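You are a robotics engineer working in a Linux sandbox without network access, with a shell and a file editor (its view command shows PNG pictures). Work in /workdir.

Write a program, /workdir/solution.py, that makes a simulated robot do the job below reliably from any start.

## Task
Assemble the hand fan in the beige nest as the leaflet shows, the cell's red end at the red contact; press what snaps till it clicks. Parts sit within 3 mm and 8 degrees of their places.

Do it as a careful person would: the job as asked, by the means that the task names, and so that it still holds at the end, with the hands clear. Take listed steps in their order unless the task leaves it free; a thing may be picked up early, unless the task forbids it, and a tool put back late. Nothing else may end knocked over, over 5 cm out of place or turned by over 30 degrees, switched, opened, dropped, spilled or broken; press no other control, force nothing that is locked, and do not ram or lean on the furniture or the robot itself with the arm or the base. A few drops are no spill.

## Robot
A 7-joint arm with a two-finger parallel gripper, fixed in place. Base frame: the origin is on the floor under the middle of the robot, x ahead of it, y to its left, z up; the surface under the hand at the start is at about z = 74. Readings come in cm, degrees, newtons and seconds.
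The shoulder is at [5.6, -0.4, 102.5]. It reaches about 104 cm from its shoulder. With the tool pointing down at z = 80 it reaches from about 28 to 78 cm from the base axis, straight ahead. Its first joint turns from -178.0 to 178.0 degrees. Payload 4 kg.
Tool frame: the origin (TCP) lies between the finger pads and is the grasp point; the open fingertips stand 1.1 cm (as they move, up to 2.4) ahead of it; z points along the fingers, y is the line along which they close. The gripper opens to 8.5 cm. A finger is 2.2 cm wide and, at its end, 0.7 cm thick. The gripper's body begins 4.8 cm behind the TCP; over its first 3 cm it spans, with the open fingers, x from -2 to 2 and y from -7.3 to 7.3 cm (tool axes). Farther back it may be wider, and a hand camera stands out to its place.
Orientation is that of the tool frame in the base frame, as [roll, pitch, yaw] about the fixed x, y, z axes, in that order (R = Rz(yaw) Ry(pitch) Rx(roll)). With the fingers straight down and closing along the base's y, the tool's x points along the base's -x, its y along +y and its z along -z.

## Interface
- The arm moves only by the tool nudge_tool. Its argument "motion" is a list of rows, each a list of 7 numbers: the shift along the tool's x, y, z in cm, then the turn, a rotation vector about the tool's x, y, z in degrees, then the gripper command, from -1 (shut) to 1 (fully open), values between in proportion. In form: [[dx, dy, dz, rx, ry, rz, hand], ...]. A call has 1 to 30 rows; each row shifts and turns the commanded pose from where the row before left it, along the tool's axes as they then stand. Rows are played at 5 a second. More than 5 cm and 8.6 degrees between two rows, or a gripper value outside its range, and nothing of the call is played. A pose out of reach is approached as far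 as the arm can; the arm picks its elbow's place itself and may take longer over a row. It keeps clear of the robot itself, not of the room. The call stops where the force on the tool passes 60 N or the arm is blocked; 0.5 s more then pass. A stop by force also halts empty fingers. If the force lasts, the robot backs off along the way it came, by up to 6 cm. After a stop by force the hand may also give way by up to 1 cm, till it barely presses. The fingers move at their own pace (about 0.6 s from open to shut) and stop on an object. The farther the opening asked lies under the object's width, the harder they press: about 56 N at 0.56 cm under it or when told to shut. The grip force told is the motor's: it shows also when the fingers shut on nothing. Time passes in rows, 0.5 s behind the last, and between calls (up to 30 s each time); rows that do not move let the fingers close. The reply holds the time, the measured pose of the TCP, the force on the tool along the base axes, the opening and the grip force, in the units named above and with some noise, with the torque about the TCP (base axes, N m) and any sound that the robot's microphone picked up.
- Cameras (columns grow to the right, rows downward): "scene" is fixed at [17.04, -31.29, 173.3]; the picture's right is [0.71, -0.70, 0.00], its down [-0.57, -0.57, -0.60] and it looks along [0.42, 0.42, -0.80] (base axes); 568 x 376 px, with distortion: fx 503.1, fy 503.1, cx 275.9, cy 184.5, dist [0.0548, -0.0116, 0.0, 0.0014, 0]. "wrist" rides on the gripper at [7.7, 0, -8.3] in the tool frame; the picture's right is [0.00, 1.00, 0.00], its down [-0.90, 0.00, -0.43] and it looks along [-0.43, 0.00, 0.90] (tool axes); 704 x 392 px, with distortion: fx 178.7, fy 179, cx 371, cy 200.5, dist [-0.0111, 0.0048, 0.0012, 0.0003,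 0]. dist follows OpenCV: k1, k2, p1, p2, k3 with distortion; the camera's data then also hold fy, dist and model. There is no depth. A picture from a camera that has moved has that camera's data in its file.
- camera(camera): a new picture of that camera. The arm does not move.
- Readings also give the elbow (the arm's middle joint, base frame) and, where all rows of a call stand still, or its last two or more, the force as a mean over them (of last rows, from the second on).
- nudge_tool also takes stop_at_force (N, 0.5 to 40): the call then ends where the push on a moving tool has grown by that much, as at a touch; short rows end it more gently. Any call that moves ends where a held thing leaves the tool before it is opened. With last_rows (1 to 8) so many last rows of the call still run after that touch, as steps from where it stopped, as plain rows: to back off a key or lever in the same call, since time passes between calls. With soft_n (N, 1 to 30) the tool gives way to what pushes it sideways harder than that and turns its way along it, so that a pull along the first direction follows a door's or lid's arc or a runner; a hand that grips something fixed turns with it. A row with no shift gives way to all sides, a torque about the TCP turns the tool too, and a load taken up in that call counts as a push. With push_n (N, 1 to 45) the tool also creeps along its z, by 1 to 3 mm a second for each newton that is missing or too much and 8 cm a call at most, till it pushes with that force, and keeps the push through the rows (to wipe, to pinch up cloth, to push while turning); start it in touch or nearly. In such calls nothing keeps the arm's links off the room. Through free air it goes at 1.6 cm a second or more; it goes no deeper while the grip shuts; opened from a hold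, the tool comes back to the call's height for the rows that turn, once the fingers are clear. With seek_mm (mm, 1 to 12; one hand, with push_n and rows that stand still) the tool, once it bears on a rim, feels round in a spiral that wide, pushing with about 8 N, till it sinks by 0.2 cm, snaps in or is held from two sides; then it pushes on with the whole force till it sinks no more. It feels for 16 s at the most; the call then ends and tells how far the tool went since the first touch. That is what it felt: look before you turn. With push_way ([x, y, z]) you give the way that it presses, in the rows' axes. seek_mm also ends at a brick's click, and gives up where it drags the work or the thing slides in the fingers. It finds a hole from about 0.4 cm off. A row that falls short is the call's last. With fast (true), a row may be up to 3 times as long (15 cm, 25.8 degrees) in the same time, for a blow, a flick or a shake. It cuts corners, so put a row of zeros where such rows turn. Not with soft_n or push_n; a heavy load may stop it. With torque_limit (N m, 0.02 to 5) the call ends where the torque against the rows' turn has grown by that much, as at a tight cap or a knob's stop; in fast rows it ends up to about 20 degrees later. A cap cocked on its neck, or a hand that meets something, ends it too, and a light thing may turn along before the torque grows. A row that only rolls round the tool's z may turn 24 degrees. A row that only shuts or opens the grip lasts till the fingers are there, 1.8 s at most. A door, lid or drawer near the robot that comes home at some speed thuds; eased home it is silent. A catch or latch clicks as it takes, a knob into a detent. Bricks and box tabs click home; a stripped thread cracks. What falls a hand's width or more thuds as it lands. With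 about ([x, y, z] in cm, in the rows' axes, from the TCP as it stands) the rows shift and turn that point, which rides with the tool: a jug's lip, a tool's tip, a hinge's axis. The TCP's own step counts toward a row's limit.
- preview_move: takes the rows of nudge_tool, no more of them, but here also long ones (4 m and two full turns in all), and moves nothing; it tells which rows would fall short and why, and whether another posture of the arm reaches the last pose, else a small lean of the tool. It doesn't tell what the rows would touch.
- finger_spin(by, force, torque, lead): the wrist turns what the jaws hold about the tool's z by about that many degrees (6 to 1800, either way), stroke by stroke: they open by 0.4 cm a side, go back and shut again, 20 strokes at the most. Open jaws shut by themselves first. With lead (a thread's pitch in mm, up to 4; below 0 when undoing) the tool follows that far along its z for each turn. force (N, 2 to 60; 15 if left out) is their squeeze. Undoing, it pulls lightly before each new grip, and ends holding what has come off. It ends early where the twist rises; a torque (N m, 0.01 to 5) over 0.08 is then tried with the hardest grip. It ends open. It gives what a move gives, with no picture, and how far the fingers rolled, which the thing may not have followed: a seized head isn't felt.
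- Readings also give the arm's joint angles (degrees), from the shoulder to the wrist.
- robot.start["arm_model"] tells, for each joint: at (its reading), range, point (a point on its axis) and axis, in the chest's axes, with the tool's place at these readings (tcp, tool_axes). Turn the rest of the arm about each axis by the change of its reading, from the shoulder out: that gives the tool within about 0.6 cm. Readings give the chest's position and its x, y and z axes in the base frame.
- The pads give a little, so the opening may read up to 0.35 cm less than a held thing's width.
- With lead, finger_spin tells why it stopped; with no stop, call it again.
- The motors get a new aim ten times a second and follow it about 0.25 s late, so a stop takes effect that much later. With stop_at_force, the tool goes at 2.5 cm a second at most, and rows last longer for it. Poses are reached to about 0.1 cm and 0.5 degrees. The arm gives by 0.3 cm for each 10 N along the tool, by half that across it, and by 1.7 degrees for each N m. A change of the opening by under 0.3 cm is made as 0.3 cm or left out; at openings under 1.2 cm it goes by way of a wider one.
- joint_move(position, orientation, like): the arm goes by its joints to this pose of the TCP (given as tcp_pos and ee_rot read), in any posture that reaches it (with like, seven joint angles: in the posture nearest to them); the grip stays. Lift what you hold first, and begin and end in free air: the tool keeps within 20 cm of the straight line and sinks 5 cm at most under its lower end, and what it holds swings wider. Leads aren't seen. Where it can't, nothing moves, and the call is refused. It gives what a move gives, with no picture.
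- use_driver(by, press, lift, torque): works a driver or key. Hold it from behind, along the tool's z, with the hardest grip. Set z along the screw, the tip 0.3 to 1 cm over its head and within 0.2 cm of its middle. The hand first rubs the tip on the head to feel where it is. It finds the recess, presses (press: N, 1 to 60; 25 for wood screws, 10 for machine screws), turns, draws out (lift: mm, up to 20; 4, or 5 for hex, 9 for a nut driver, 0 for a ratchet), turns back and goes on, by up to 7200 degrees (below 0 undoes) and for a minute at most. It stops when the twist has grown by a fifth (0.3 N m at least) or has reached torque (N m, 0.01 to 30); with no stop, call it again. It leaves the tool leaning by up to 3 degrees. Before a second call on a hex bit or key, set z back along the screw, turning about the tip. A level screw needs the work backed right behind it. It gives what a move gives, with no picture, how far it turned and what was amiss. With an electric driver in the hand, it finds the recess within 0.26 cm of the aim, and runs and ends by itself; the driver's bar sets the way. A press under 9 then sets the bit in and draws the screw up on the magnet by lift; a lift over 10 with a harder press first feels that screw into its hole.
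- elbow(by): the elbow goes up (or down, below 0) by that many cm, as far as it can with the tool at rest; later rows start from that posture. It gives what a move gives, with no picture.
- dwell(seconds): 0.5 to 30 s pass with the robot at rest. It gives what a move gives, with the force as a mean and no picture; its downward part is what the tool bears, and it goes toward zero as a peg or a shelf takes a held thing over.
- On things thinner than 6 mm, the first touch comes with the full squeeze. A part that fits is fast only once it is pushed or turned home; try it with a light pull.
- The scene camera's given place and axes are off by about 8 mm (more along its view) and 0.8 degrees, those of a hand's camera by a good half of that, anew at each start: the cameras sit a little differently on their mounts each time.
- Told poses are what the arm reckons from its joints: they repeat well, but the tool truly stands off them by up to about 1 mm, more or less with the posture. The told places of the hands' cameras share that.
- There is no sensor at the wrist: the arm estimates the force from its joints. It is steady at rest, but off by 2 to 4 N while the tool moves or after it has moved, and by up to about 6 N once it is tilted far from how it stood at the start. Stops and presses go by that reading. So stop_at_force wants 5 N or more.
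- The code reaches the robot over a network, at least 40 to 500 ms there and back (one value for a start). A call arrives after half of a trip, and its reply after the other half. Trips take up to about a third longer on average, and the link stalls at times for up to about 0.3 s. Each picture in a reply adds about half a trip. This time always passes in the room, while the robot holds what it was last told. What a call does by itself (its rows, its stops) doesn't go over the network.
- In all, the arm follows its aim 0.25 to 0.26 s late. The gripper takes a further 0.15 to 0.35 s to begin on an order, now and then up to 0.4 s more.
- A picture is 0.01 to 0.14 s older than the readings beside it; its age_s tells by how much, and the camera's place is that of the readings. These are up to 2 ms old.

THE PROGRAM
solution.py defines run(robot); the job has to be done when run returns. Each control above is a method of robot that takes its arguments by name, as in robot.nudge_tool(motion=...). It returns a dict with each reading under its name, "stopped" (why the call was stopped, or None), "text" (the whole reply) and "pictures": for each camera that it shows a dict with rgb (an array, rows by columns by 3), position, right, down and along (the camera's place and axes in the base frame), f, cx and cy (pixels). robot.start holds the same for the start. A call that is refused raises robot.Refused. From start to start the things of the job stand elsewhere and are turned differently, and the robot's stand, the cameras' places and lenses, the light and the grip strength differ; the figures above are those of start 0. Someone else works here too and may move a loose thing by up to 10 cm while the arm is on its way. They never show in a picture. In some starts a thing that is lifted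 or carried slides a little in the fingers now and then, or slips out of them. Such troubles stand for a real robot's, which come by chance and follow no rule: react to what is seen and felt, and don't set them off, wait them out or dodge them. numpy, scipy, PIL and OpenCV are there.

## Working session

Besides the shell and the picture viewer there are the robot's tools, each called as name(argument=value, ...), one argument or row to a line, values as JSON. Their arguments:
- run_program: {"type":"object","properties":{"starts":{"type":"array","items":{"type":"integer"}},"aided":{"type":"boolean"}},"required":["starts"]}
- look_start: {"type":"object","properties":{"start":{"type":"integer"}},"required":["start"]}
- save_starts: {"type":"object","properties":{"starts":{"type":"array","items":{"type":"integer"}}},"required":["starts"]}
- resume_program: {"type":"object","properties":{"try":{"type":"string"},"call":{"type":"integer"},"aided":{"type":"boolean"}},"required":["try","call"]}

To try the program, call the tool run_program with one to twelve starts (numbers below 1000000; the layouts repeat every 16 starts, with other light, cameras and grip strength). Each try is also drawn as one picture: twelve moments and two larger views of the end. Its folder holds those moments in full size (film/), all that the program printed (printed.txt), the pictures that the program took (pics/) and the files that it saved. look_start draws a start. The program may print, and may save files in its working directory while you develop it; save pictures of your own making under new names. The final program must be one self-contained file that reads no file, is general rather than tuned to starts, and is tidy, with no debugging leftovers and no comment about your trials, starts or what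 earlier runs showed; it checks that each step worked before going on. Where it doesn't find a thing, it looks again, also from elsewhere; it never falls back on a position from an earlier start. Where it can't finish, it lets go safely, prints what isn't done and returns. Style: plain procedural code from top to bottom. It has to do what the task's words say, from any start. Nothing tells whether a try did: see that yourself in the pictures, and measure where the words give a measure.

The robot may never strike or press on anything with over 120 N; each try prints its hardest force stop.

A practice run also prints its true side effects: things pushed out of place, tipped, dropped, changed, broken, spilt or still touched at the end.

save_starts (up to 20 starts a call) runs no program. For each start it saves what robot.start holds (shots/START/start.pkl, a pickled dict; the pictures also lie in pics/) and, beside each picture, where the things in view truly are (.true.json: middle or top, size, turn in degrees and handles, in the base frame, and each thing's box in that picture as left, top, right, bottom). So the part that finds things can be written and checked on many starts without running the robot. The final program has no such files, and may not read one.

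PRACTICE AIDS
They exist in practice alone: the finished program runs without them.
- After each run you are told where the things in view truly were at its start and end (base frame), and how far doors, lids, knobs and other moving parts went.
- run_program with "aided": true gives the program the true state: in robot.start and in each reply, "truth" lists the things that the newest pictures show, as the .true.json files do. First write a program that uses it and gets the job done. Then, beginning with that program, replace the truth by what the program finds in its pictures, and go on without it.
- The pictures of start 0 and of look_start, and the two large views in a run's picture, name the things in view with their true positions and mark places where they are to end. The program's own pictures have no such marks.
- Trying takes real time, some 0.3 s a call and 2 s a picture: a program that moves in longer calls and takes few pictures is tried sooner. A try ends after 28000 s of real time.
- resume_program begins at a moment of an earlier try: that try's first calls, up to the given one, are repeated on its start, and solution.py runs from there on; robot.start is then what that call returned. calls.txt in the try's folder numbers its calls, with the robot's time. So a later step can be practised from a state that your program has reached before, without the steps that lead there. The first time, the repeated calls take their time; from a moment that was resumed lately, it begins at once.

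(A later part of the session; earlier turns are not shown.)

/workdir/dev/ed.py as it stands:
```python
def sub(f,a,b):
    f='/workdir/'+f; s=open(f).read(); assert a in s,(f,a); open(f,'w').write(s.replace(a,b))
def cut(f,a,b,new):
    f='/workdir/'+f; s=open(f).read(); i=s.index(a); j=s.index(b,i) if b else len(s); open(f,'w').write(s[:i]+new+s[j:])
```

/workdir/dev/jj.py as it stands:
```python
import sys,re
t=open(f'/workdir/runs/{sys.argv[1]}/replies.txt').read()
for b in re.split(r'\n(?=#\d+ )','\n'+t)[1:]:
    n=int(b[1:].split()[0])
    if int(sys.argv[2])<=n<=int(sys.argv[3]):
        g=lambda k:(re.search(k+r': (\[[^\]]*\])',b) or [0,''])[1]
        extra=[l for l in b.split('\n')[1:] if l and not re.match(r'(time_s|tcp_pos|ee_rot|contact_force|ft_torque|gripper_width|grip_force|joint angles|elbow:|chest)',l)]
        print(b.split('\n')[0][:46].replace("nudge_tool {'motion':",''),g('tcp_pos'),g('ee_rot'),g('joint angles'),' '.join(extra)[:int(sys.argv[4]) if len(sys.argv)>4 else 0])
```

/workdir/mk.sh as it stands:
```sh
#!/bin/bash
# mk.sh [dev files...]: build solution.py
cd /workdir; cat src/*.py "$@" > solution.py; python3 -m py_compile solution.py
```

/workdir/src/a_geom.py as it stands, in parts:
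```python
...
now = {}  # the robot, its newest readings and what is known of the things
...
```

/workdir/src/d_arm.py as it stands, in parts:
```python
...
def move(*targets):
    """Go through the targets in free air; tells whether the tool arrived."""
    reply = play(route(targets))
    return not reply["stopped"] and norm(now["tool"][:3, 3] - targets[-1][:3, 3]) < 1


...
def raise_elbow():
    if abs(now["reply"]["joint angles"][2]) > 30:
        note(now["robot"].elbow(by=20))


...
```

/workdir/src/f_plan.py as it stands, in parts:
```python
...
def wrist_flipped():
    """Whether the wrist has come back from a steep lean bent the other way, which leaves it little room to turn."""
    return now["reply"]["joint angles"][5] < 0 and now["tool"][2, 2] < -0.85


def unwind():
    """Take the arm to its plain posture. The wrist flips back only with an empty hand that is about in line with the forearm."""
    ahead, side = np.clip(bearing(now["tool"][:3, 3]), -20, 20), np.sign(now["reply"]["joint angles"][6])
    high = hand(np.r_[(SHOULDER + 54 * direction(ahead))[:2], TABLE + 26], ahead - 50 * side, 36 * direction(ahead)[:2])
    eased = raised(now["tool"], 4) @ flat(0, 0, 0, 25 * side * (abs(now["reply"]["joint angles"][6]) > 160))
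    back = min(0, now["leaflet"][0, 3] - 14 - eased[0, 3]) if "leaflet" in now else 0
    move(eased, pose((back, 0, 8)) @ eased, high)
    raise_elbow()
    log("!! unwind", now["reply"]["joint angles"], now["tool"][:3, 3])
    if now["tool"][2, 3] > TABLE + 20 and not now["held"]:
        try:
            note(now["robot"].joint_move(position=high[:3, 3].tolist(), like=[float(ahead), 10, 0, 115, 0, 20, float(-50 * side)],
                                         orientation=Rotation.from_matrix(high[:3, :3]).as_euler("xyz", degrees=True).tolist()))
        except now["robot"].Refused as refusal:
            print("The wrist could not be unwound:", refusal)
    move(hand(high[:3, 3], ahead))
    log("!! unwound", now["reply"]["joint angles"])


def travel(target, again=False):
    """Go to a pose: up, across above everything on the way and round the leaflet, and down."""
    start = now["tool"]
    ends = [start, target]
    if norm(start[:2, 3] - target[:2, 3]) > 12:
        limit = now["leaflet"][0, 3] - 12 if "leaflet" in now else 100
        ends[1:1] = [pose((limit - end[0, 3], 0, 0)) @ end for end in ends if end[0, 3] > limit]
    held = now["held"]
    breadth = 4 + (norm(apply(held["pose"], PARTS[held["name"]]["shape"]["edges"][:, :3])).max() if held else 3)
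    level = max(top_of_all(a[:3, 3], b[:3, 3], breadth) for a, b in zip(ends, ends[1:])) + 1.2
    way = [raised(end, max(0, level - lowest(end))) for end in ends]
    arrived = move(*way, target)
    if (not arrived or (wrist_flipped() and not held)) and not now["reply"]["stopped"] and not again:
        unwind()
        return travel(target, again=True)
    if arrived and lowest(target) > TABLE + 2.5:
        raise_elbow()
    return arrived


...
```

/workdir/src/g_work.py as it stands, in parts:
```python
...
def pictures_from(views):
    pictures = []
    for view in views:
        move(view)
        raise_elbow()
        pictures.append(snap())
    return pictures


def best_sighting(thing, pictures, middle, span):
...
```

run_program(
  starts=[72,73,74,75,76,77,78,79,80,81,82,83],
  aided=true,
)

```text
start 72: the program ran to its end; ended at 671 s after 401 calls; force stops 0; side effects: none; picture: runs/034_start72/film.png
truly, at the start (base frame, cm): fan housing middle [61.2, 39.6, 75.5], turned 97.0 degrees; circuit board middle [40.6, -7.0, 74.9], turned 176.0 degrees; red contact middle [75.5, -1.1, 74.9], turned -176.0 degrees; black contact middle [77.0, -5.9, 74.9], turned -80.0 degrees; battery cell middle [71.5, -24.9, 74.9], turned 103.0 degrees; charging port middle [70.4, -16.0, 75.0], turned -53.0 degrees; fan motor middle [48.4, 0.1, 75.2], turned -71.0 degrees; small rotor middle [87.2, 33.5, 74.8], turned 42.0 degrees; front grille middle [76.1, 51.0, 75.0], turned 162.0 degrees; centre cap middle [53.9, -7.9, 74.6], turned 72.0 degrees; long cover middle [50.9, -23.9, 74.8], turned -142.0 degrees; speed knob middle [66.1, -21.7, 74.7], turned -143.0 degrees; power key middle [81.7, -28.6, 74.6], turned 109.0 degrees
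truly, at the end (base frame, cm): fan housing middle [63.8, 5.8, 76.7], turned -90.0 degrees; small rotor middle [63.7, 12.8, 77.8], turned 113.0 degrees; front grille middle [63.8, 12.8, 78.9], turned -143.0 degrees; centre cap middle [63.8, 12.8, 79.6], turned 172.0 degrees; long cover middle [63.9, 0.8, 77.1], turned -90.0 degrees; speed knob middle [63.9, 6.5, 77.9], turned -166.0 degrees; power key middle [63.9, 4.8, 77.7], turned 171.0 degrees; leaflet middle [95.9, -1.7, 87.3], turned -94.0 degrees
The fan is assembled.

start 73: the program ran to its end; ended at 761 s after 414 calls; force stops 0; side effects: none; picture: runs/034_start73/film.png
truly, at the start (base frame, cm): fan housing middle [39.8, 13.8, 75.5], turned -79.0 degrees; circuit board middle [79.6, -20.9, 74.9], turned 74.0 degrees; red contact middle [62.6, 7.6, 74.9], turned -115.0 degrees; black contact middle [61.1, -7.3, 74.9], turned 14.0 degrees; battery cell middle [43.8, -3.5, 74.9], turned -136.0 degrees; charging port middle [55.8, -25.0, 75.0], turned -77.0 degrees; fan motor middle [55.1, 49.1, 75.2], turned -1.0 degrees; small rotor middle [56.7, 37.7, 74.8], turned -57.0 degrees; front grille middle [85.4, 45.7, 75.0], turned -56.0 degrees; centre cap middle [43.8, 40.9, 74.6], turned -9.0 degrees; long cover middle [39.2, -18.0, 74.8], turned -160.0 degrees; speed knob middle [61.4, -23.0, 74.7], turned -147.0 degrees; power key middle [48.2, -9.3, 74.6], turned -168.0 degrees
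truly, at the end (base frame, cm): fan housing middle [53.8, 10.9, 76.7], turned -90.0 degrees; small rotor middle [53.8, 18.1, 77.8], turned -4.0 degrees; front grille middle [53.8, 17.9, 78.9], turned 9.0 degrees; centre cap middle [53.8, 17.9, 79.6], turned 35.0 degrees; long cover middle [53.8, 5.9, 77.1], turned -90.0 degrees; speed knob middle [53.7, 11.7, 77.9], turned 163.0 degrees; power key middle [53.7, 10.0, 77.7], turned 85.0 degrees; leaflet middle [84.2, 4.4, 87.3], turned -85.0 degrees
The fan is assembled.

start 74: the program ran to its end; ended at 1014 s after 550 calls; force stops 0; side effects: none; picture: runs/034_start74/film.png
truly, at the start (base frame, cm): fan housing middle [43.4, 28.6, 75.5], turned 84.0 degrees; circuit board middle [70.1, -34.7, 74.9], turned 172.0 degrees; red contact middle [71.8, -12.2, 74.9], turned -45.0 degrees; black contact middle [62.7, -11.5, 74.9], turned -148.0 degrees; battery cell middle [59.2, -41.9, 74.9], turned 95.0 degrees; charging port middle [40.4, -20.5, 75.0], turned 41.0 degrees; fan motor middle [63.3, -30.6, 75.2], turned 73.0 degrees; small rotor middle [56.0, 13.4, 74.8], turned -80.0 degrees; front grille middle [87.7, 15.6, 75.0], turned -82.0 degrees; centre cap middle [71.0, 16.4, 74.6], turned -31.0 degrees; long cover middle [43.1, -38.1, 74.8], turned -67.0 degrees; speed knob middle [68.5, -28.2, 74.7], turned -115.0 degrees; power key middle [67.6, -3.1, 74.6], turned 12.0 degrees
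truly, at the end (base frame, cm): fan housing middle [53.8, -9.2, 76.7], turned -90.0 degrees; small rotor middle [53.8, -2.1, 77.8], turned 1.0 degrees; front grille middle [53.8, -2.2, 78.9], turned 28.0 degrees; centre cap middle [53.8, -2.2, 79.6], turned 45.0 degrees; long cover middle [53.8, -14.2, 77.1], turned -90.0 degrees; speed knob middle [53.8, -8.5, 77.9], turned -166.0 degrees; power key middle [53.8, -10.2, 77.7], turned -117.0 degrees; leaflet middle [85.2, -13.3, 87.3], turned -93.0 degrees
The fan is assembled.

start 75: the program ran to its end; ended at 844 s after 411 calls; force stops 0; side effects: none; picture: runs/034_start75/film.png
truly, at the start (base frame, cm): fan housing middle [55.6, 47.5, 75.5], turned 76.0 degrees; circuit board middle [70.0, -11.5, 74.9], turned -177.0 degrees; red contact middle [73.7, 10.2, 74.9], turned -7.0 degrees; black contact middle [69.2, 3.5, 74.9], turned -32.0 degrees; battery cell middle [45.9, 3.5, 74.9], turned -78.0 degrees; charging port middle [53.0, -9.4, 75.0], turned 77.0 degrees; fan motor middle [66.7, 52.1, 75.2], turned -11.0 degrees; small rotor middle [70.4, 39.8, 74.8], turned -76.0 degrees; front grille middle [80.2, 58.8, 75.0], turned 28.0 degrees; centre cap middle [43.8, 18.0, 74.6], turned 143.0 degrees; long cover middle [56.5, -2.5, 74.8], turned 6.0 degrees; speed knob middle [78.6, 1.3, 74.7], turned -65.0 degrees; power key middle [73.5, -5.1, 74.6], turned -48.0 degrees
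truly, at the end (base frame, cm): fan housing middle [58.8, 15.9, 76.7], turned -90.0 degrees; small rotor middle [58.8, 23.0, 77.8], turned -17.0 degrees; front grille middle [58.7, 22.9, 78.9], turned 80.0 degrees; centre cap middle [58.7, 22.9, 79.6], turned -152.0 degrees; long cover middle [58.8, 10.9, 77.1], turned -90.0 degrees; speed knob middle [58.7, 16.7, 77.9], turned -168.0 degrees; power key middle [58.7, 15.0, 77.7], turned -171.0 degrees; leaflet middle [91.5, 23.0, 87.3], turned -90.0 degrees
The fan is assembled.

start 76: the program ran to its end; ended at 722 s after 397 calls; force stops 0; side effects: none; picture: runs/034_start76/film.png
truly, at the start (base frame, cm): fan housing middle [39.6, 32.4, 75.5], turned 35.0 degrees; circuit board middle [61.9, -6.2, 74.9], turned -178.0 degrees; red contact middle [66.6, -2.2, 74.9], turned -48.0 degrees; black contact middle [70.4, -1.7, 74.9], turned -121.0 degrees; battery cell middle [64.5, -14.4, 74.9], turned 91.0 degrees; charging port middle [80.0, -27.7, 75.0], turned -74.0 degrees; fan motor middle [64.0, 3.8, 75.2], turned -31.0 degrees; small rotor middle [64.3, 30.7, 74.8], turned -76.0 degrees; front grille middle [66.5, 47.2, 75.0], turned -121.0 degrees; centre cap middle [71.2, 14.6, 74.6], turned 11.0 degrees; long cover middle [40.9, -10.2, 74.8], turned 139.0 degrees; speed knob middle [50.7, -7.9, 74.7], turned -22.0 degrees; power key middle [61.9, 13.4, 74.6], turned 131.0 degrees
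truly, at the end (base frame, cm): fan housing middle [53.9, 10.9, 76.7], turned -90.0 degrees; small rotor middle [53.9, 18.1, 77.8], turned -14.0 degrees; front grille middle [53.9, 17.9, 78.9], turned -71.0 degrees; centre cap middle [53.9, 17.9, 79.6], turned 103.0 degrees; long cover middle [53.9, 5.9, 77.1], turned -90.0 degrees; speed knob middle [53.9, 11.6, 77.9], turned 103.0 degrees; power key middle [53.9, 9.9, 77.7], turned 173.0 degrees; leaflet middle [86.7, 11.0, 87.3], turned -90.0 degrees
The fan is assembled.

start 77: the program ran to its end; ended at 864 s after 415 calls; force stops 0; side effects: none; picture: runs/034_start77/film.png
truly, at the start (base frame, cm): fan housing middle [42.9, 27.8, 75.5], turned -72.0 degrees; circuit board middle [62.5, -51.6, 74.9], turned 157.0 degrees; red contact middle [77.1, -9.9, 74.9], turned -28.0 degrees; black contact middle [69.0, -14.7, 74.9], turned 103.0 degrees; battery cell middle [65.0, -28.9, 74.9], turned 120.0 degrees; charging port middle [74.1, -26.7, 75.0], turned -84.0 degrees; fan motor middle [67.1, -10.2, 75.2], turned 29.0 degrees; small rotor middle [64.9, 15.8, 74.8], turned 143.0 degrees; front grille middle [72.5, 41.3, 75.0], turned -142.0 degrees; centre cap middle [73.6, -20.6, 74.6], turned -57.0 degrees; long cover middle [47.1, -20.9, 74.8], turned -88.0 degrees; speed knob middle [45.4, -10.3, 74.7], turned 90.0 degrees; power key middle [57.7, -43.9, 74.6], turned 42.0 degrees
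truly, at the end (base frame, cm): fan housing middle [58.8, -4.1, 76.7], turned -90.0 degrees; small rotor middle [58.9, 2.8, 77.8], turned -142.0 degrees; front grille middle [58.8, 2.9, 78.9], turned -83.0 degrees; centre cap middle [58.8, 2.9, 79.6], turned 50.0 degrees; long cover middle [58.8, -9.2, 77.1], turned -90.0 degrees; speed knob middle [58.8, -3.4, 77.9], turned 89.0 degrees; power key middle [58.8, -5.1, 77.7], turned -171.0 degrees; leaflet middle [91.7, -5.4, 87.3], turned -90.0 degrees
The fan is assembled.

start 78: the program ran to its end; ended at 670 s after 366 calls; force stops 0; side effects: none; picture: runs/034_start78/film.png
truly, at the start (base frame, cm): fan housing middle [42.2, 42.1, 75.5], turned 143.0 degrees; circuit board middle [73.7, -2.9, 74.9], turned -170.0 degrees; red contact middle [71.0, 4.0, 74.9], turned 40.0 degrees; black contact middle [74.6, 8.2, 74.9], turned 101.0 degrees; battery cell middle [64.5, -10.2, 74.9], turned -79.0 degrees; charging port middle [44.3, -21.4, 75.0], turned 97.0 degrees; fan motor middle [42.8, 26.8, 75.2], turned 11.0 degrees; small rotor middle [62.5, 36.3, 74.8], turned -179.0 degrees; front grille middle [80.2, 43.7, 75.0], turned -52.0 degrees; centre cap middle [71.1, 14.7, 74.6], turned -174.0 degrees; long cover middle [47.1, 1.2, 74.8], turned -85.0 degrees; speed knob middle [68.9, -16.1, 74.7], turned 98.0 degrees; power key middle [57.7, -27.1, 74.6], turned -165.0 degrees
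truly, at the end (base frame, cm): fan housing middle [58.8, 10.8, 76.7], turned -90.0 degrees; small rotor middle [58.8, 17.8, 77.8], turned -121.0 degrees; front grille middle [58.8, 17.8, 78.9], turned 8.0 degrees; centre cap middle [58.8, 17.8, 79.6], turned -98.0 degrees; long cover middle [58.8, 5.8, 77.1], turned -90.0 degrees; speed knob middle [58.8, 11.5, 77.9], turned 167.0 degrees; power key middle [58.8, 9.8, 77.7], turned 140.0 degrees; leaflet middle [91.7, 11.0, 87.3], turned -90.0 degrees
The fan is assembled.

start 79: the program ran to its end; ended at 1013 s after 514 calls; force stops 0; side effects: none; picture: runs/034_start79/film.png
truly, at the start (base frame, cm): fan housing middle [40.5, 30.9, 75.5], turned -126.0 degrees; circuit board middle [65.8, 9.6, 74.9], turned 102.0 degrees; red contact middle [61.9, -5.6, 74.9], turned -144.0 degrees; black contact middle [61.4, -18.1, 74.9], turned -94.0 degrees; battery cell middle [40.9, -15.7, 74.9], turned 132.0 degrees; charging port middle [63.9, 2.1, 75.0], turned 165.0 degrees; fan motor middle [78.3, 43.5, 75.2], turned -93.0 degrees; small rotor middle [68.2, 18.8, 74.8], turned 25.0 degrees; front grille middle [68.8, 35.4, 75.0], turned -83.0 degrees; centre cap middle [43.4, -3.2, 74.6], turned -61.0 degrees; long cover middle [63.0, -44.7, 74.8], turned 6.0 degrees; speed knob middle [55.8, -29.5, 74.7], turned 45.0 degrees; power key middle [55.8, -23.9, 74.6], turned -139.0 degrees
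truly, at the end (base frame, cm): fan housing middle [53.8, 0.8, 76.7], turned -90.0 degrees; small rotor middle [53.7, 7.8, 77.8], turned 99.0 degrees; front grille middle [53.9, 7.8, 78.9], turned 5.0 degrees; centre cap middle [53.9, 7.8, 79.6], turned 34.0 degrees; long cover middle [53.8, -4.2, 77.1], turned -90.0 degrees; speed knob middle [53.9, 1.5, 77.9], turned 164.0 degrees; power key middle [53.9, -0.2, 77.7], turned -153.0 degrees; leaflet middle [86.7, 1.0, 87.3], turned -90.0 degrees
The fan is assembled.

start 80: the program ran to its end; ended at 915 s after 455 calls; force stops 0; side effects: none; picture: runs/034_start80/film.png
truly, at the start (base frame, cm): fan housing middle [54.1, 38.3, 75.5], turned 161.0 degrees; circuit board middle [40.1, -7.4, 74.9], turned 159.0 degrees; red contact middle [78.0, 2.2, 74.9], turned -122.0 degrees; black contact middle [72.0, -5.1, 74.9], turned 113.0 degrees; battery cell middle [67.1, -16.3, 74.9], turned -55.0 degrees; charging port middle [73.1, 15.2, 75.0], turned 93.0 degrees; fan motor middle [69.7, -0.1, 75.2], turned 57.0 degrees; small rotor middle [74.6, 23.3, 74.8], turned -70.0 degrees; front grille middle [76.0, 58.2, 75.0], turned -169.0 degrees; centre cap middle [47.1, 14.0, 74.6], turned 163.0 degrees; long cover middle [78.7, -21.4, 74.8], turned -37.0 degrees; speed knob middle [77.9, 6.6, 74.7], turned 117.0 degrees; power key middle [55.5, 1.0, 74.6], turned -135.0 degrees
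truly, at the end (base frame, cm): fan housing middle [58.8, 15.9, 76.7], turned -90.0 degrees; small rotor middle [58.9, 23.0, 77.8], turned -58.0 degrees; front grille middle [58.8, 22.9, 78.9], turned -113.0 degrees; centre cap middle [58.8, 22.9, 79.6], turned -126.0 degrees; long cover middle [58.8, 10.9, 77.1], turned -90.0 degrees; speed knob middle [58.8, 16.6, 77.9], turned 55.0 degrees; power key middle [58.8, 14.9, 77.7], turned 99.0 degrees; leaflet middle [91.7, 16.0, 87.3], turned -90.0 degrees
The fan is assembled.

start 81: the program ran to its end; ended at 800 s after 404 calls; force stops 0; side effects: none; picture: runs/034_start81/film.png
truly, at the start (base frame, cm): fan housing middle [39.1, 23.3, 75.5], turned 139.0 degrees; circuit board middle [74.0, -29.1, 74.9], turned 167.0 degrees; red contact middle [72.0, -8.4, 74.9], turned 37.0 degrees; black contact middle [68.5, -22.5, 74.9], turned 112.0 degrees; battery cell middle [69.7, -37.1, 74.9], turned 90.0 degrees; charging port middle [58.6, -40.0, 75.0], turned 50.0 degrees; fan motor middle [69.6, 24.7, 75.2], turned 29.0 degrees; small rotor middle [64.9, 13.2, 74.8], turned 162.0 degrees; front grille middle [81.4, 31.6, 75.0], turned -56.0 degrees; centre cap middle [64.0, -28.8, 74.6], turned -139.0 degrees; long cover middle [43.3, -30.9, 74.8], turned 114.0 degrees; speed knob middle [49.6, -48.4, 74.7], turned 92.0 degrees; power key middle [55.2, -22.6, 74.6], turned -118.0 degrees; leaflet middle [86.5, -2.7, 87.3], turned -90.0 degrees
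truly, at the end (base frame, cm): fan housing middle [53.8, -4.1, 76.7], turned -90.0 degrees; small rotor middle [53.9, 2.8, 77.8], turned -121.0 degrees; front grille middle [53.8, 2.9, 78.9], turned 11.0 degrees; centre cap middle [53.8, 2.9, 79.6], turned -22.0 degrees; long cover middle [53.8, -9.2, 77.1], turned -90.0 degrees; speed knob middle [53.9, -3.4, 77.9], turned 167.0 degrees; power key middle [53.9, -5.1, 77.7], turned 155.0 degrees; leaflet middle [86.5, -2.7, 87.3], turned -90.0 degrees
The fan is assembled.

start 82: the program ran to its end; ended at 758 s after 405 calls; force stops 0; side effects: none; picture: runs/034_start82/film.png
truly, at the start (base frame, cm): fan housing middle [48.5, 37.8, 75.5], turned -129.0 degrees; circuit board middle [66.4, -41.6, 74.9], turned -132.0 degrees; red contact middle [71.1, 2.4, 74.9], turned -5.0 degrees; black contact middle [56.9, -14.6, 74.9], turned -35.0 degrees; battery cell middle [64.8, -15.2, 74.9], turned 119.0 degrees; charging port middle [62.2, -35.1, 75.0], turned 147.0 degrees; fan motor middle [66.5, 5.8, 75.2], turned -58.0 degrees; small rotor middle [69.4, 21.7, 74.8], turned -102.0 degrees; front grille middle [82.0, 37.2, 75.0], turned -52.0 degrees; centre cap middle [56.5, 21.2, 74.6], turned 45.0 degrees; long cover middle [47.8, -29.2, 74.8], turned -80.0 degrees; speed knob middle [71.6, -1.8, 74.7], turned -159.0 degrees; power key middle [58.6, -45.7, 74.6], turned -75.0 degrees
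truly, at the end (base frame, cm): fan housing middle [53.8, 0.8, 76.7], turned -90.0 degrees; small rotor middle [53.8, 7.9, 77.8], turned -30.0 degrees; front grille middle [53.7, 7.8, 78.9], turned 13.0 degrees; centre cap middle [53.7, 7.8, 79.6], turned 111.0 degrees; long cover middle [53.8, -4.2, 77.1], turned -90.0 degrees; speed knob middle [53.8, 1.5, 77.9], turned 168.0 degrees; power key middle [53.8, -0.2, 77.7], turned -170.0 degrees; leaflet middle [87.1, 0.5, 87.3], turned -90.0 degrees
The fan is assembled.

start 83: the program ran to its end; ended at 695 s after 382 calls; force stops 0; side effects: none; picture: runs/034_start83/film.png
truly, at the start (base frame, cm): fan housing middle [49.4, 53.2, 75.5], turned 63.0 degrees; circuit board middle [69.0, 12.5, 74.9], turned 2.0 degrees; red contact middle [56.0, -5.4, 74.9], turned 7.0 degrees; black contact middle [67.5, 2.3, 74.9], turned 72.0 degrees; battery cell middle [51.5, -18.3, 74.9], turned -139.0 degrees; charging port middle [57.9, -24.9, 75.0], turned 66.0 degrees; fan motor middle [44.1, 20.2, 75.2], turned -38.0 degrees; small rotor middle [62.4, 29.4, 74.8], turned -32.0 degrees; front grille middle [71.1, 55.3, 75.0], turned 48.0 degrees; centre cap middle [65.6, -2.7, 74.6], turned -173.0 degrees; long cover middle [70.2, -20.8, 74.8], turned 102.0 degrees; speed knob middle [63.9, -32.1, 74.7], turned 1.0 degrees; power key middle [45.9, -17.7, 74.6], turned 29.0 degrees
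truly, at the end (base frame, cm): fan housing middle [53.8, 10.8, 76.7], turned -90.0 degrees; small rotor middle [53.7, 17.9, 77.8], turned 32.0 degrees; front grille middle [53.7, 17.8, 78.9], turned 99.0 degrees; centre cap middle [53.7, 17.8, 79.6], turned -79.0 degrees; long cover middle [53.8, 5.8, 77.1], turned -90.0 degrees; speed knob middle [53.8, 11.5, 77.9], turned 167.0 degrees; power key middle [53.8, 9.8, 77.7], turned 81.0 degrees; leaflet middle [86.7, 11.7, 87.3], turned -89.0 degrees
The fan is assembled.
```

```bash
cd /workdir; python3 dev/s.py 034 -q 14 | sed 's/TRUE \[.*//' | cut -c1-135
```

```text
034_start72 The fan is assembled. | takes {'rotor': 2, 'black contact': 2}
  black contact: [c153 p39] laid [ 0.04 -0.03 2.2 ]
034_start73 The fan is assembled. | takes {'board': 2}
  housing: [c40 p16] held 0.34 [0.058 0.102] -1.68 err [-0.03 0.09 1.95] 
  housing: [c54 p22] look near housing 0.53 True at [ 6.8 -0.2 1.3] tilt 6 TRUE d 0.4 tilt 0
  housing: [c60 p25] look near housing 0.63 True at [ 7.1 -0.2 1.3] tilt 4 TRUE d 0.3 tilt 0
  motor: [c71 p29] held 0.76 [-0.123 0.001] -0.0 err [ 0.08 -0. 1.25] 
  key: [c287 p72] !! nudged [-0.08 0.01 1.01] F [-1.2, 0.3, 10.2] w 1.2 
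034_start74 The fan is assembled. | takes {'motor': 2, 'rotor': 2, 'board': 2, 'cover': 2, 'key': 5, 'cap': 2}
  motor: [c65 p25] look near motor 0.74 False at [33.4 0.7 -0. ] tilt 0 TRUE d 0.1 tilt 0
  rotor: [c90 p29] look for rotor None
  rotor: [c92 p30] look for rotor 0.93
  rotor: [c98 p32] gripped 1.84 0.1 0.0 [-0.002 -0.002] [-0.033 -0.029 3.507] [0. 0. 0.]
  rotor: [c102 p33] seen rotor (True, 0.94, ([64.192, 10.783, 75.016]), ([ 8.089, -2.532, 0. ])) 
  red contact: [c207 p55] held 0.76 [ 0.195 -0.007] -0.02 err [-0.26 -0.02 1.54] 
  cover: [c252 p63] !! nudged [0.01 0.01 0.52] F [-0.1, 1.6, 10.2] w 4.0 
  cover: [c258 p64] !! nudged [ 0.01 -0.06 0.52] F [-2.0, 0.6, 11.4] w 4.0 
  cover: [c264 p65] !! nudged [-0.02 -0.03 0.51] F [-1.2, -0.1, 9.9] w 4.0 
  cover: [c268 p66] laid [-0.03 -0.06 0.38]
  cover: [c282 p72] look near cover 0.84 False at [ 10.7 -12.5 -0.3] tilt 0 TRUE d 0.1 tilt 0
  key: [c340 p88] look near key 0.86 False at [ 9.8 16. -0.6] tilt 90 TRUE d 0.2 tilt 90
  knob: [c391 p101] gripped 1.4 24.3 0.4 [-0.146 0.024] [-1.05 0.022 1.918] [ 0.4 0. -0. ]
  grille: [c454 p119] look near grille 0.88 False at [-17.9 29.3 -0.1] tilt 0 TRUE d 0.1 tilt 0
034_start75 The fan is assembled. | takes {'motor': 2, 'rotor': 2}
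  housing: [c45 p16] !! nudged [ 0.08 -0.03 0.01] F [-2.7, -0.7, 9.9] w 4.0 
  motor: [c69 p23] held 0.79 [-0.132 -0.017] 0.0 err [0.07 0.1 1.43] 
  grille: [c341 p80] seen grille (False, 0.64, ([80.139, 58.829, 75.08 ]), ([0., 0., 0.])) 
  grille: [c353 p86] look near grille 0.87 False at [-35.8 21.6 -0.1] tilt 0 TRUE d 0.1 tilt 0
034_start76 The fan is assembled. | takes {'port': 2}
  motor: [c64 p25] look near motor 0.6 True at [ 0. -0. 1.4] tilt 7 TRUE d 0.1 tilt 0
  cover: [c225 p56] !! nudged [ 0.03 -0.32 0.54] F [-2.0, -0.4, 6.6] w 4.0 
  cover: [c231 p57] !! nudged [-0.03 -0.09 0.14] F [1.3, -0.3, 6.9] w 4.0 
034_start77 The fan is assembled. | takes {'board': 2, 'port': 2, 'red contact': 2, 'cap': 2}
  motor: [c59 p20] held 0.72 [-0.125 0.006] -0.0 err [0.05 0.01 1.3 ] 
034_start78 The fan is assembled. | takes {}
034_start79 The fan is assembled. | takes {'motor': 2, 'cover': 3, 'key': 6}
  housing: [c46 p14] !! unwind [151.7, -21.2, 120.9, 113.5, 50.4, 25.9, 6.5] [ 56.361 18.441 100. ]
  housing: [c48 p14] !! unwound [28.2, 33.2, 14.8, 69.8, -8.3, 78.1, 6.2]
  motor: [c77 p22] gripped 2.4 26.9 0.69 [0.203 0.046] [0.179 0.031 3.133] [ 0. 0. -0.]
  motor: [c80 p23] held 0.71 [-0.151 0.005] -0.0 err [0.22 0.07 1.3 ] 
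  cover: [c244 p54] !! nudged [0.06 0.04 0.94] F [-0.1, -0.5, 11.5] w 4.0 
  cover: [c250 p55] !! nudged [ 0.01 -0.04 0.95] F [0.8, -0.3, 10.1] w 4.0 
  cover: [c256 p56] !! nudged [0. 0.12 0.92] F [2.0, -1.9, 9.5] w 4.0 
  cover: [c260 p57] laid [-0.04 -0.04 0.48]
  cover: [c275 p63] look near cover 0.9 False at [12.4 13.6 -0.3] tilt 0 TRUE d 0.1 tilt 0
  key: [c342 p82] look near key 0.88 True at [25.6 6.5 -0.4] tilt 179 TRUE d 0.1 tilt 0
  key: [c342 p82] rescue {'cost': 48.89, 'width': 1.18, 'opening': 2.38, 'left': 0.0, 'room': 1.02}
  grille: [c471 p116] look near grille 0.82 False at [-15.3 5.6 -0.1] tilt 0 TRUE d 0.1 tilt 0
034_start80 The fan is assembled. | takes {'rotor': 4, 'red contact': 2, 'cover': 2, 'knob': 4}
  motor: [c54 p20] held 0.7 [-0.136 -0.008] -0.0 err [ 0.19 -0.01 1.22] 
  rotor: [c99 p32] look near rotor 0.97 True at [ -1.1 -10.3 0.2] tilt 11 TRUE d 0.2 tilt 11
  rotor: [c99 p32] rescue {'cost': 22.1, 'width': 2.37, 'opening': 3.57, 'left': 0.0, 'room': 1.49}
  rotor: [c116 p39] look near rotor 0.97 False at [ -2. -13.3 -0.2] tilt 0 TRUE d 0.4 tilt 0
  black contact: [c186 p53] held 0.95 [0.163 0.008] -0.15 err [-0.12 -0.07 1.63] 
  red contact: [c218 p60] held 0.8 [0.205 0.004] -0.03 err [-0.14 0.01 1.62] 
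  knob: [c344 p86] gripped 0.92 0.0 0.4 [ 0.011 -0.001] [ 0.695 -0.044 2.375] [ 0. -0. -0.]
  knob: [c348 p87] seen knob (True, 0.66, ([69.863, 1.84 , 74.7 ]), ([-8.005, -4.916, 0. ])) 
034_start81 The fan is assembled. | takes {'board': 2, 'cell': 2}
  housing: [c35 p14] seen housing (True, 0.51, ([39.303, 23.34 , 75.725]), ([-5.412, -2.227, 0. ])) 
  cap: [c386 p89] gripped 3.28 27.7 0.34 [0.08 0.012] [0.097 0.022 2.683] [0. 0. 0.]
  cap: [c389 p90] held 0.81 [-0.144 0.013] 0.0 err [ 0.22 -0.01 1.64] 
034_start82 The fan is assembled. | takes {'board': 2}
  grille: [c347 p84] look near grille 0.62 False at [-28.7 23.3 -0.1] tilt 0 TRUE d 0.2 tilt 0
  cap: [c388 p92] gripped 3.28 22.4 0.43 [0.128 0.05 ] [0.13 0.05 2.652] [0. 0. 0.]
  cap: [c391 p93] held 0.93 [-0.166 0.011] 0.0 err [0.12 0.01 1.64] 
034_start83 The fan is assembled. | takes {}
  cap: [c363 p82] gripped 3.24 29.7 0.42 [0.062 0.087] [0.047 0.114 2.639] [0. 0. 0.]
  cap: [c366 p83] held 0.78 [-0.129 -0.059] -0.0 err [ 0.12 -0.02 1.57] 
```

```bash
cd /workdir && python3 dev/jj.py 034_start79 1 50 130 | sed 's/, / /g; s/joints allow.*//; s/mean force.*//; s/out of reach approached as far as the arm can//' | cut -c1-200
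```

```text
#1  26} [41.6 0.07 92.99] [179.9 -15.0 -0.3] [125.1 -9.2 122.7 128.1 15.3 32.7 -13.1] 
#2 elbow {'by': 20} [41.6 0.07 92.99] [179.9 -15.0 -0.2] [125.0 -9.2 122.7 128.1 15.2 32.7 -13.0] : row 1
#4  7} [35.63 -23.51 92.97] [-179.9 -19.9 -38.0] [99.9 -7.8 139.4 129.3 9.5 25.1 -5.2] 
#5 elbow {'by': 20} [35.63 -23.46 92.98] [180.0 -20.0 -37.9] [100.1 -7.7 139.4 129.3 9.6 25.1 -5.4] : row 1
#7  7} [56.01 -39.36 92.88] [180.0 -27.7 -37.8] [121.5 -35.7 152.2 91.2 30.2 31.3 -21.1] 
#8 elbow {'by': 20} [56.02 -39.35 92.98] [180.0 -27.9 -37.8] [128.1 -33.9 163.1 91.0 17.2 29.1 -10.8] : row 1
#10  10} [65.72 -0.07 93.01] [-179.7 -24.9 -0.5] [153.5 -33.8 143.7 96.0 35.8 34.6 -27.1] 
#11 elbow {'by': 20} [65.74 -0.03 93.03] [-179.7 -24.9 -0.5] [158.6 -32.0 152.1 95.9 27.1 32.4 -20.2] : row 1
#13  10} [67.82 35.93 92.84] [179.8 -35.2 30.0] [175.3 -58.0 111.0 83.6 82.5 50.6 -51.4] 
#14 elbow {'by': 20} [67.88 35.91 92.89] [179.8 -35.2 30.0] [175.3 -58.0 111.0 83.5 82.4 50.5 -51.2] : row 1
#16  5} [52.78 36.9 93.05] [179.8 -24.8 38.2] [175.5 -51.7 104.4 96.7 72.2 57.8 -51.9] 
#17 elbow {'by': 20} [52.82 36.91 93.03] [179.9 -24.7 38.2] [175.5 -51.8 104.4 96.6 72.2 57.9 -51.9] : row 1
#19  6} [35.57 23.33 92.95] [179.9 -20.3 38.0] [150.9 -37.1 84.5 130.3 63.8 51.4 -65.0] 
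#20 elbow {'by': 20} [35.58 23.37 92.95] [179.9 -20.2 38.1] [158.4 -11.7 115.6 130.1 26.1 26.6 -24.0] : row 1
#22  8} [47.81 1.09 80.39] [-179.7 -30.0 -0.1] [145.5 -40.7 135.5 141.8 134.7 35.2 -128.1] 
#23 elbow {'by': 20} [47.79 1.15 80.41] [-179.8 -30.0 0.0] [157.5 -34.6 153.5 141.4 151.6 26.7 -146.6] : row 1
#25  6} [52.08 1.07 83.57] [-179.9 5.2 0.1] [139.6 -70.9 93.7 96.5 67.0 87.4 -54.2] 
#26 elbow {'by': 20} [52.09 1.08 83.54] [179.9 5.1 0.1] [166.4 -39.1 161.0 95.6 14.7 53.0 -11.3] 
#28  12} [54.1 -3.12 89.59] [-180.0 -10.0 79.9] [132.2 -45.6 118.7 94.9 33.9 60.8 59.2] 
#29 elbow {'by': 20} [54.1 -3.03 89.57] [179.9 -10.0 79.9] [156.4 -32.6 163.7 94.1 -1.6 54.3 90.5] : row 1
#31  10} [56.86 -0.51 86.13] [-179.9 0.0 140.0] [151.9 -44.3 137.0 90.2 33.7 59.3 115.5] 
#32 elbow {'by': 20} [56.86 -0.52 86.16] [-179.9 0.0 139.9] [166.4 -38.5 163.2 89.6 12.9 54.0 132.5] : row 1
#34  30} [53.92 5.33 89.53] [-180.0 -9.9 -80.0] [162.5 -39.0 135.1 94.0 40.7 64.8 -121.4] 
#35  1} [53.93 5.33 89.53] [180.0 -9.9 -79.8] [162.5 -39.0 135.1 94.0 40.6 64.9 -121.2] 
#36 elbow {'by': 20} [53.93 5.35 89.55] [180.0 -9.9 -79.8] [169.6 -35.4 148.1 93.7 32.2 60.6 -114.0] : row 1
#38  10} [56.77 2.86 86.19] [-179.8 -0.1 -140.2] [160.0 -41.7 145.3 90.1 27.2 56.8 -163.3] 
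#39 elbow {'by': 20} [56.8 2.86 86.24] [-179.7 -0.1 -140.1] [171.5 -38.1 165.2 89.6 11.6 53.7 -150.3] : row 1
#41  29} [39.96 28.95 82.57] [-179.7 -0.3 50.4] [175.3 -69.1 94.2 105.9 70.8 80.2 -48.5] : row 27 (row 27: joint 1 at its end (1 is at the shoulder); short by 0.7 cm and 4.0
#42 elbow {'by': 20} [39.97 28.93 82.6] [-179.7 -0.3 50.3] [175.4 -68.2 95.2 105.9 70.1 79.1 -48.1] : row 1
#44  4} [39.95 28.96 82.48] [-179.7 -0.3 50.3] [175.3 -71.0 92.2 106.0 72.2 82.4 -49.5] : row 2 (row 2: joint 1 at its end (1 is at the shoulder); short by 3.8 cm and 4.0 d
#45  10} [56.28 18.44 100.09] [151.0 -22.2 75.9] [147.6 -62.7 71.7 113.5 90.9 80.1 -18.4] 
#46 elbow {'by': 20} [56.29 18.5 100.0] [150.9 -22.1 75.9] [151.7 -21.2 120.9 113.5 50.4 25.9 6.5] 
#47 joint_move {'position': [56.34340152243906 [56.33 18.44 99.97] [150.8 -22.0 75.7] [24.5 13.5 5.3 112.3 -3.4 18.3 53.0] 
#48  10} [56.31 18.59 100.02] [-179.9 0.1 20.3] [28.2 33.2 14.8 69.8 -8.3 78.1 6.2] 
#49  10} [41.02 31.45 79.36] [-180.0 -0.1 53.7] [44.5 40.1 4.3 100.8 -4.5 39.2 15.9] 
#50  4 'stop_at_force':  [40.97 31.4 76.38] [180.0 -0.1 54.2] [44.1 43.3 3.7 101.7 -4.5 35.0 16.4] 
```

```bash
cd /workdir && python3 - <<'E'
import glob,re
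out=[]
for d in sorted(glob.glob('runs/0[123]?_*')):
    try: t=open(d+'/replies.txt').read(30000)
    except: continue
    J=[eval(x) for x in re.findall(r'joint angles: (\[[^\]]*\])',t)]
    if len(J)>8 and (abs(J[6][2])>60 or J[6][5]<0 or abs(J[6][4])>90 or J[6][1]<0): out.append((d[5:],J[0],J[6]))
print(*out,sep='\n')
exec(open('dev/ed.py').read())
sub('src/f_plan.py','''def unwind():''','''def contorted():
    """Whether the empty arm is in a posture that it should leave: the wrist flipped, or the shoulder facing backwards."""
    joints = now["reply"]["joint angles"]
    return not now["held"] and (wrist_flipped() or (joints[1] < 0 and abs(joints[2]) > 90))


def unwind():''')
sub('src/f_plan.py','''    if (not arrived or (wrist_flipped() and not held)) and not now["reply"]["stopped"] and not again:''','''    if (contorted() or not arrived) and not now["reply"]["stopped"] and not again:''')
sub('src/g_work.py','''        move(view)
        raise_elbow()
''','''        move(view)
        if contorted():
            unwind()
            move(view)
        raise_elbow()
''')
E
./mk.sh dev/hooks.py
```

```text
('010_start17', [-24.1, 8.8, 13.3, 125.7, -6.5, 26.0, 7.3], [-20.1, 32.4, -14.8, 141.0, -8.2, -22.3, 17.9])
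('010_start18', [23.2, 9.5, -13.4, 125.0, 5.7, 25.7, -5.7], [8.1, 31.1, 8.1, 143.2, 7.5, -24.3, -9.9])
('010_start20', [-29.0, 9.0, 7.4, 125.5, -3.0, 25.7, 3.6], [23.0, 31.2, 11.7, 141.0, -3.6, -20.8, -10.9])
('010_start21', [-30.9, 8.8, 5.5, 125.5, -3.3, 25.7, 3.9], [34.7, 34.6, 19.1, 129.6, -0.1, -10.9, -21.6])
('011_start26', [20.2, 9.8, -17.0, 124.9, 7.6, 25.8, -7.5], [-26.1, 32.1, -9.3, 138.3, 14.2, -19.1, 4.9])
('011_start31', [-20.4, 8.8, 17.4, 125.8, -7.8, 26.0, 8.6], [-2.2, 31.4, -6.1, 142.3, -9.9, -24.1, 8.2])
('032_start59', [53.1, 65.4, 115.0, 101.6, 117.1, -105.8, -166.3], [18.1, 12.3, 15.3, 119.8, 147.1, -6.1, -98.2])
('034_start79', [125.1, -9.2, 122.7, 128.1, 15.3, 32.7, -13.1], [153.5, -33.8, 143.7, 96.0, 35.8, 34.6, -27.1])
```

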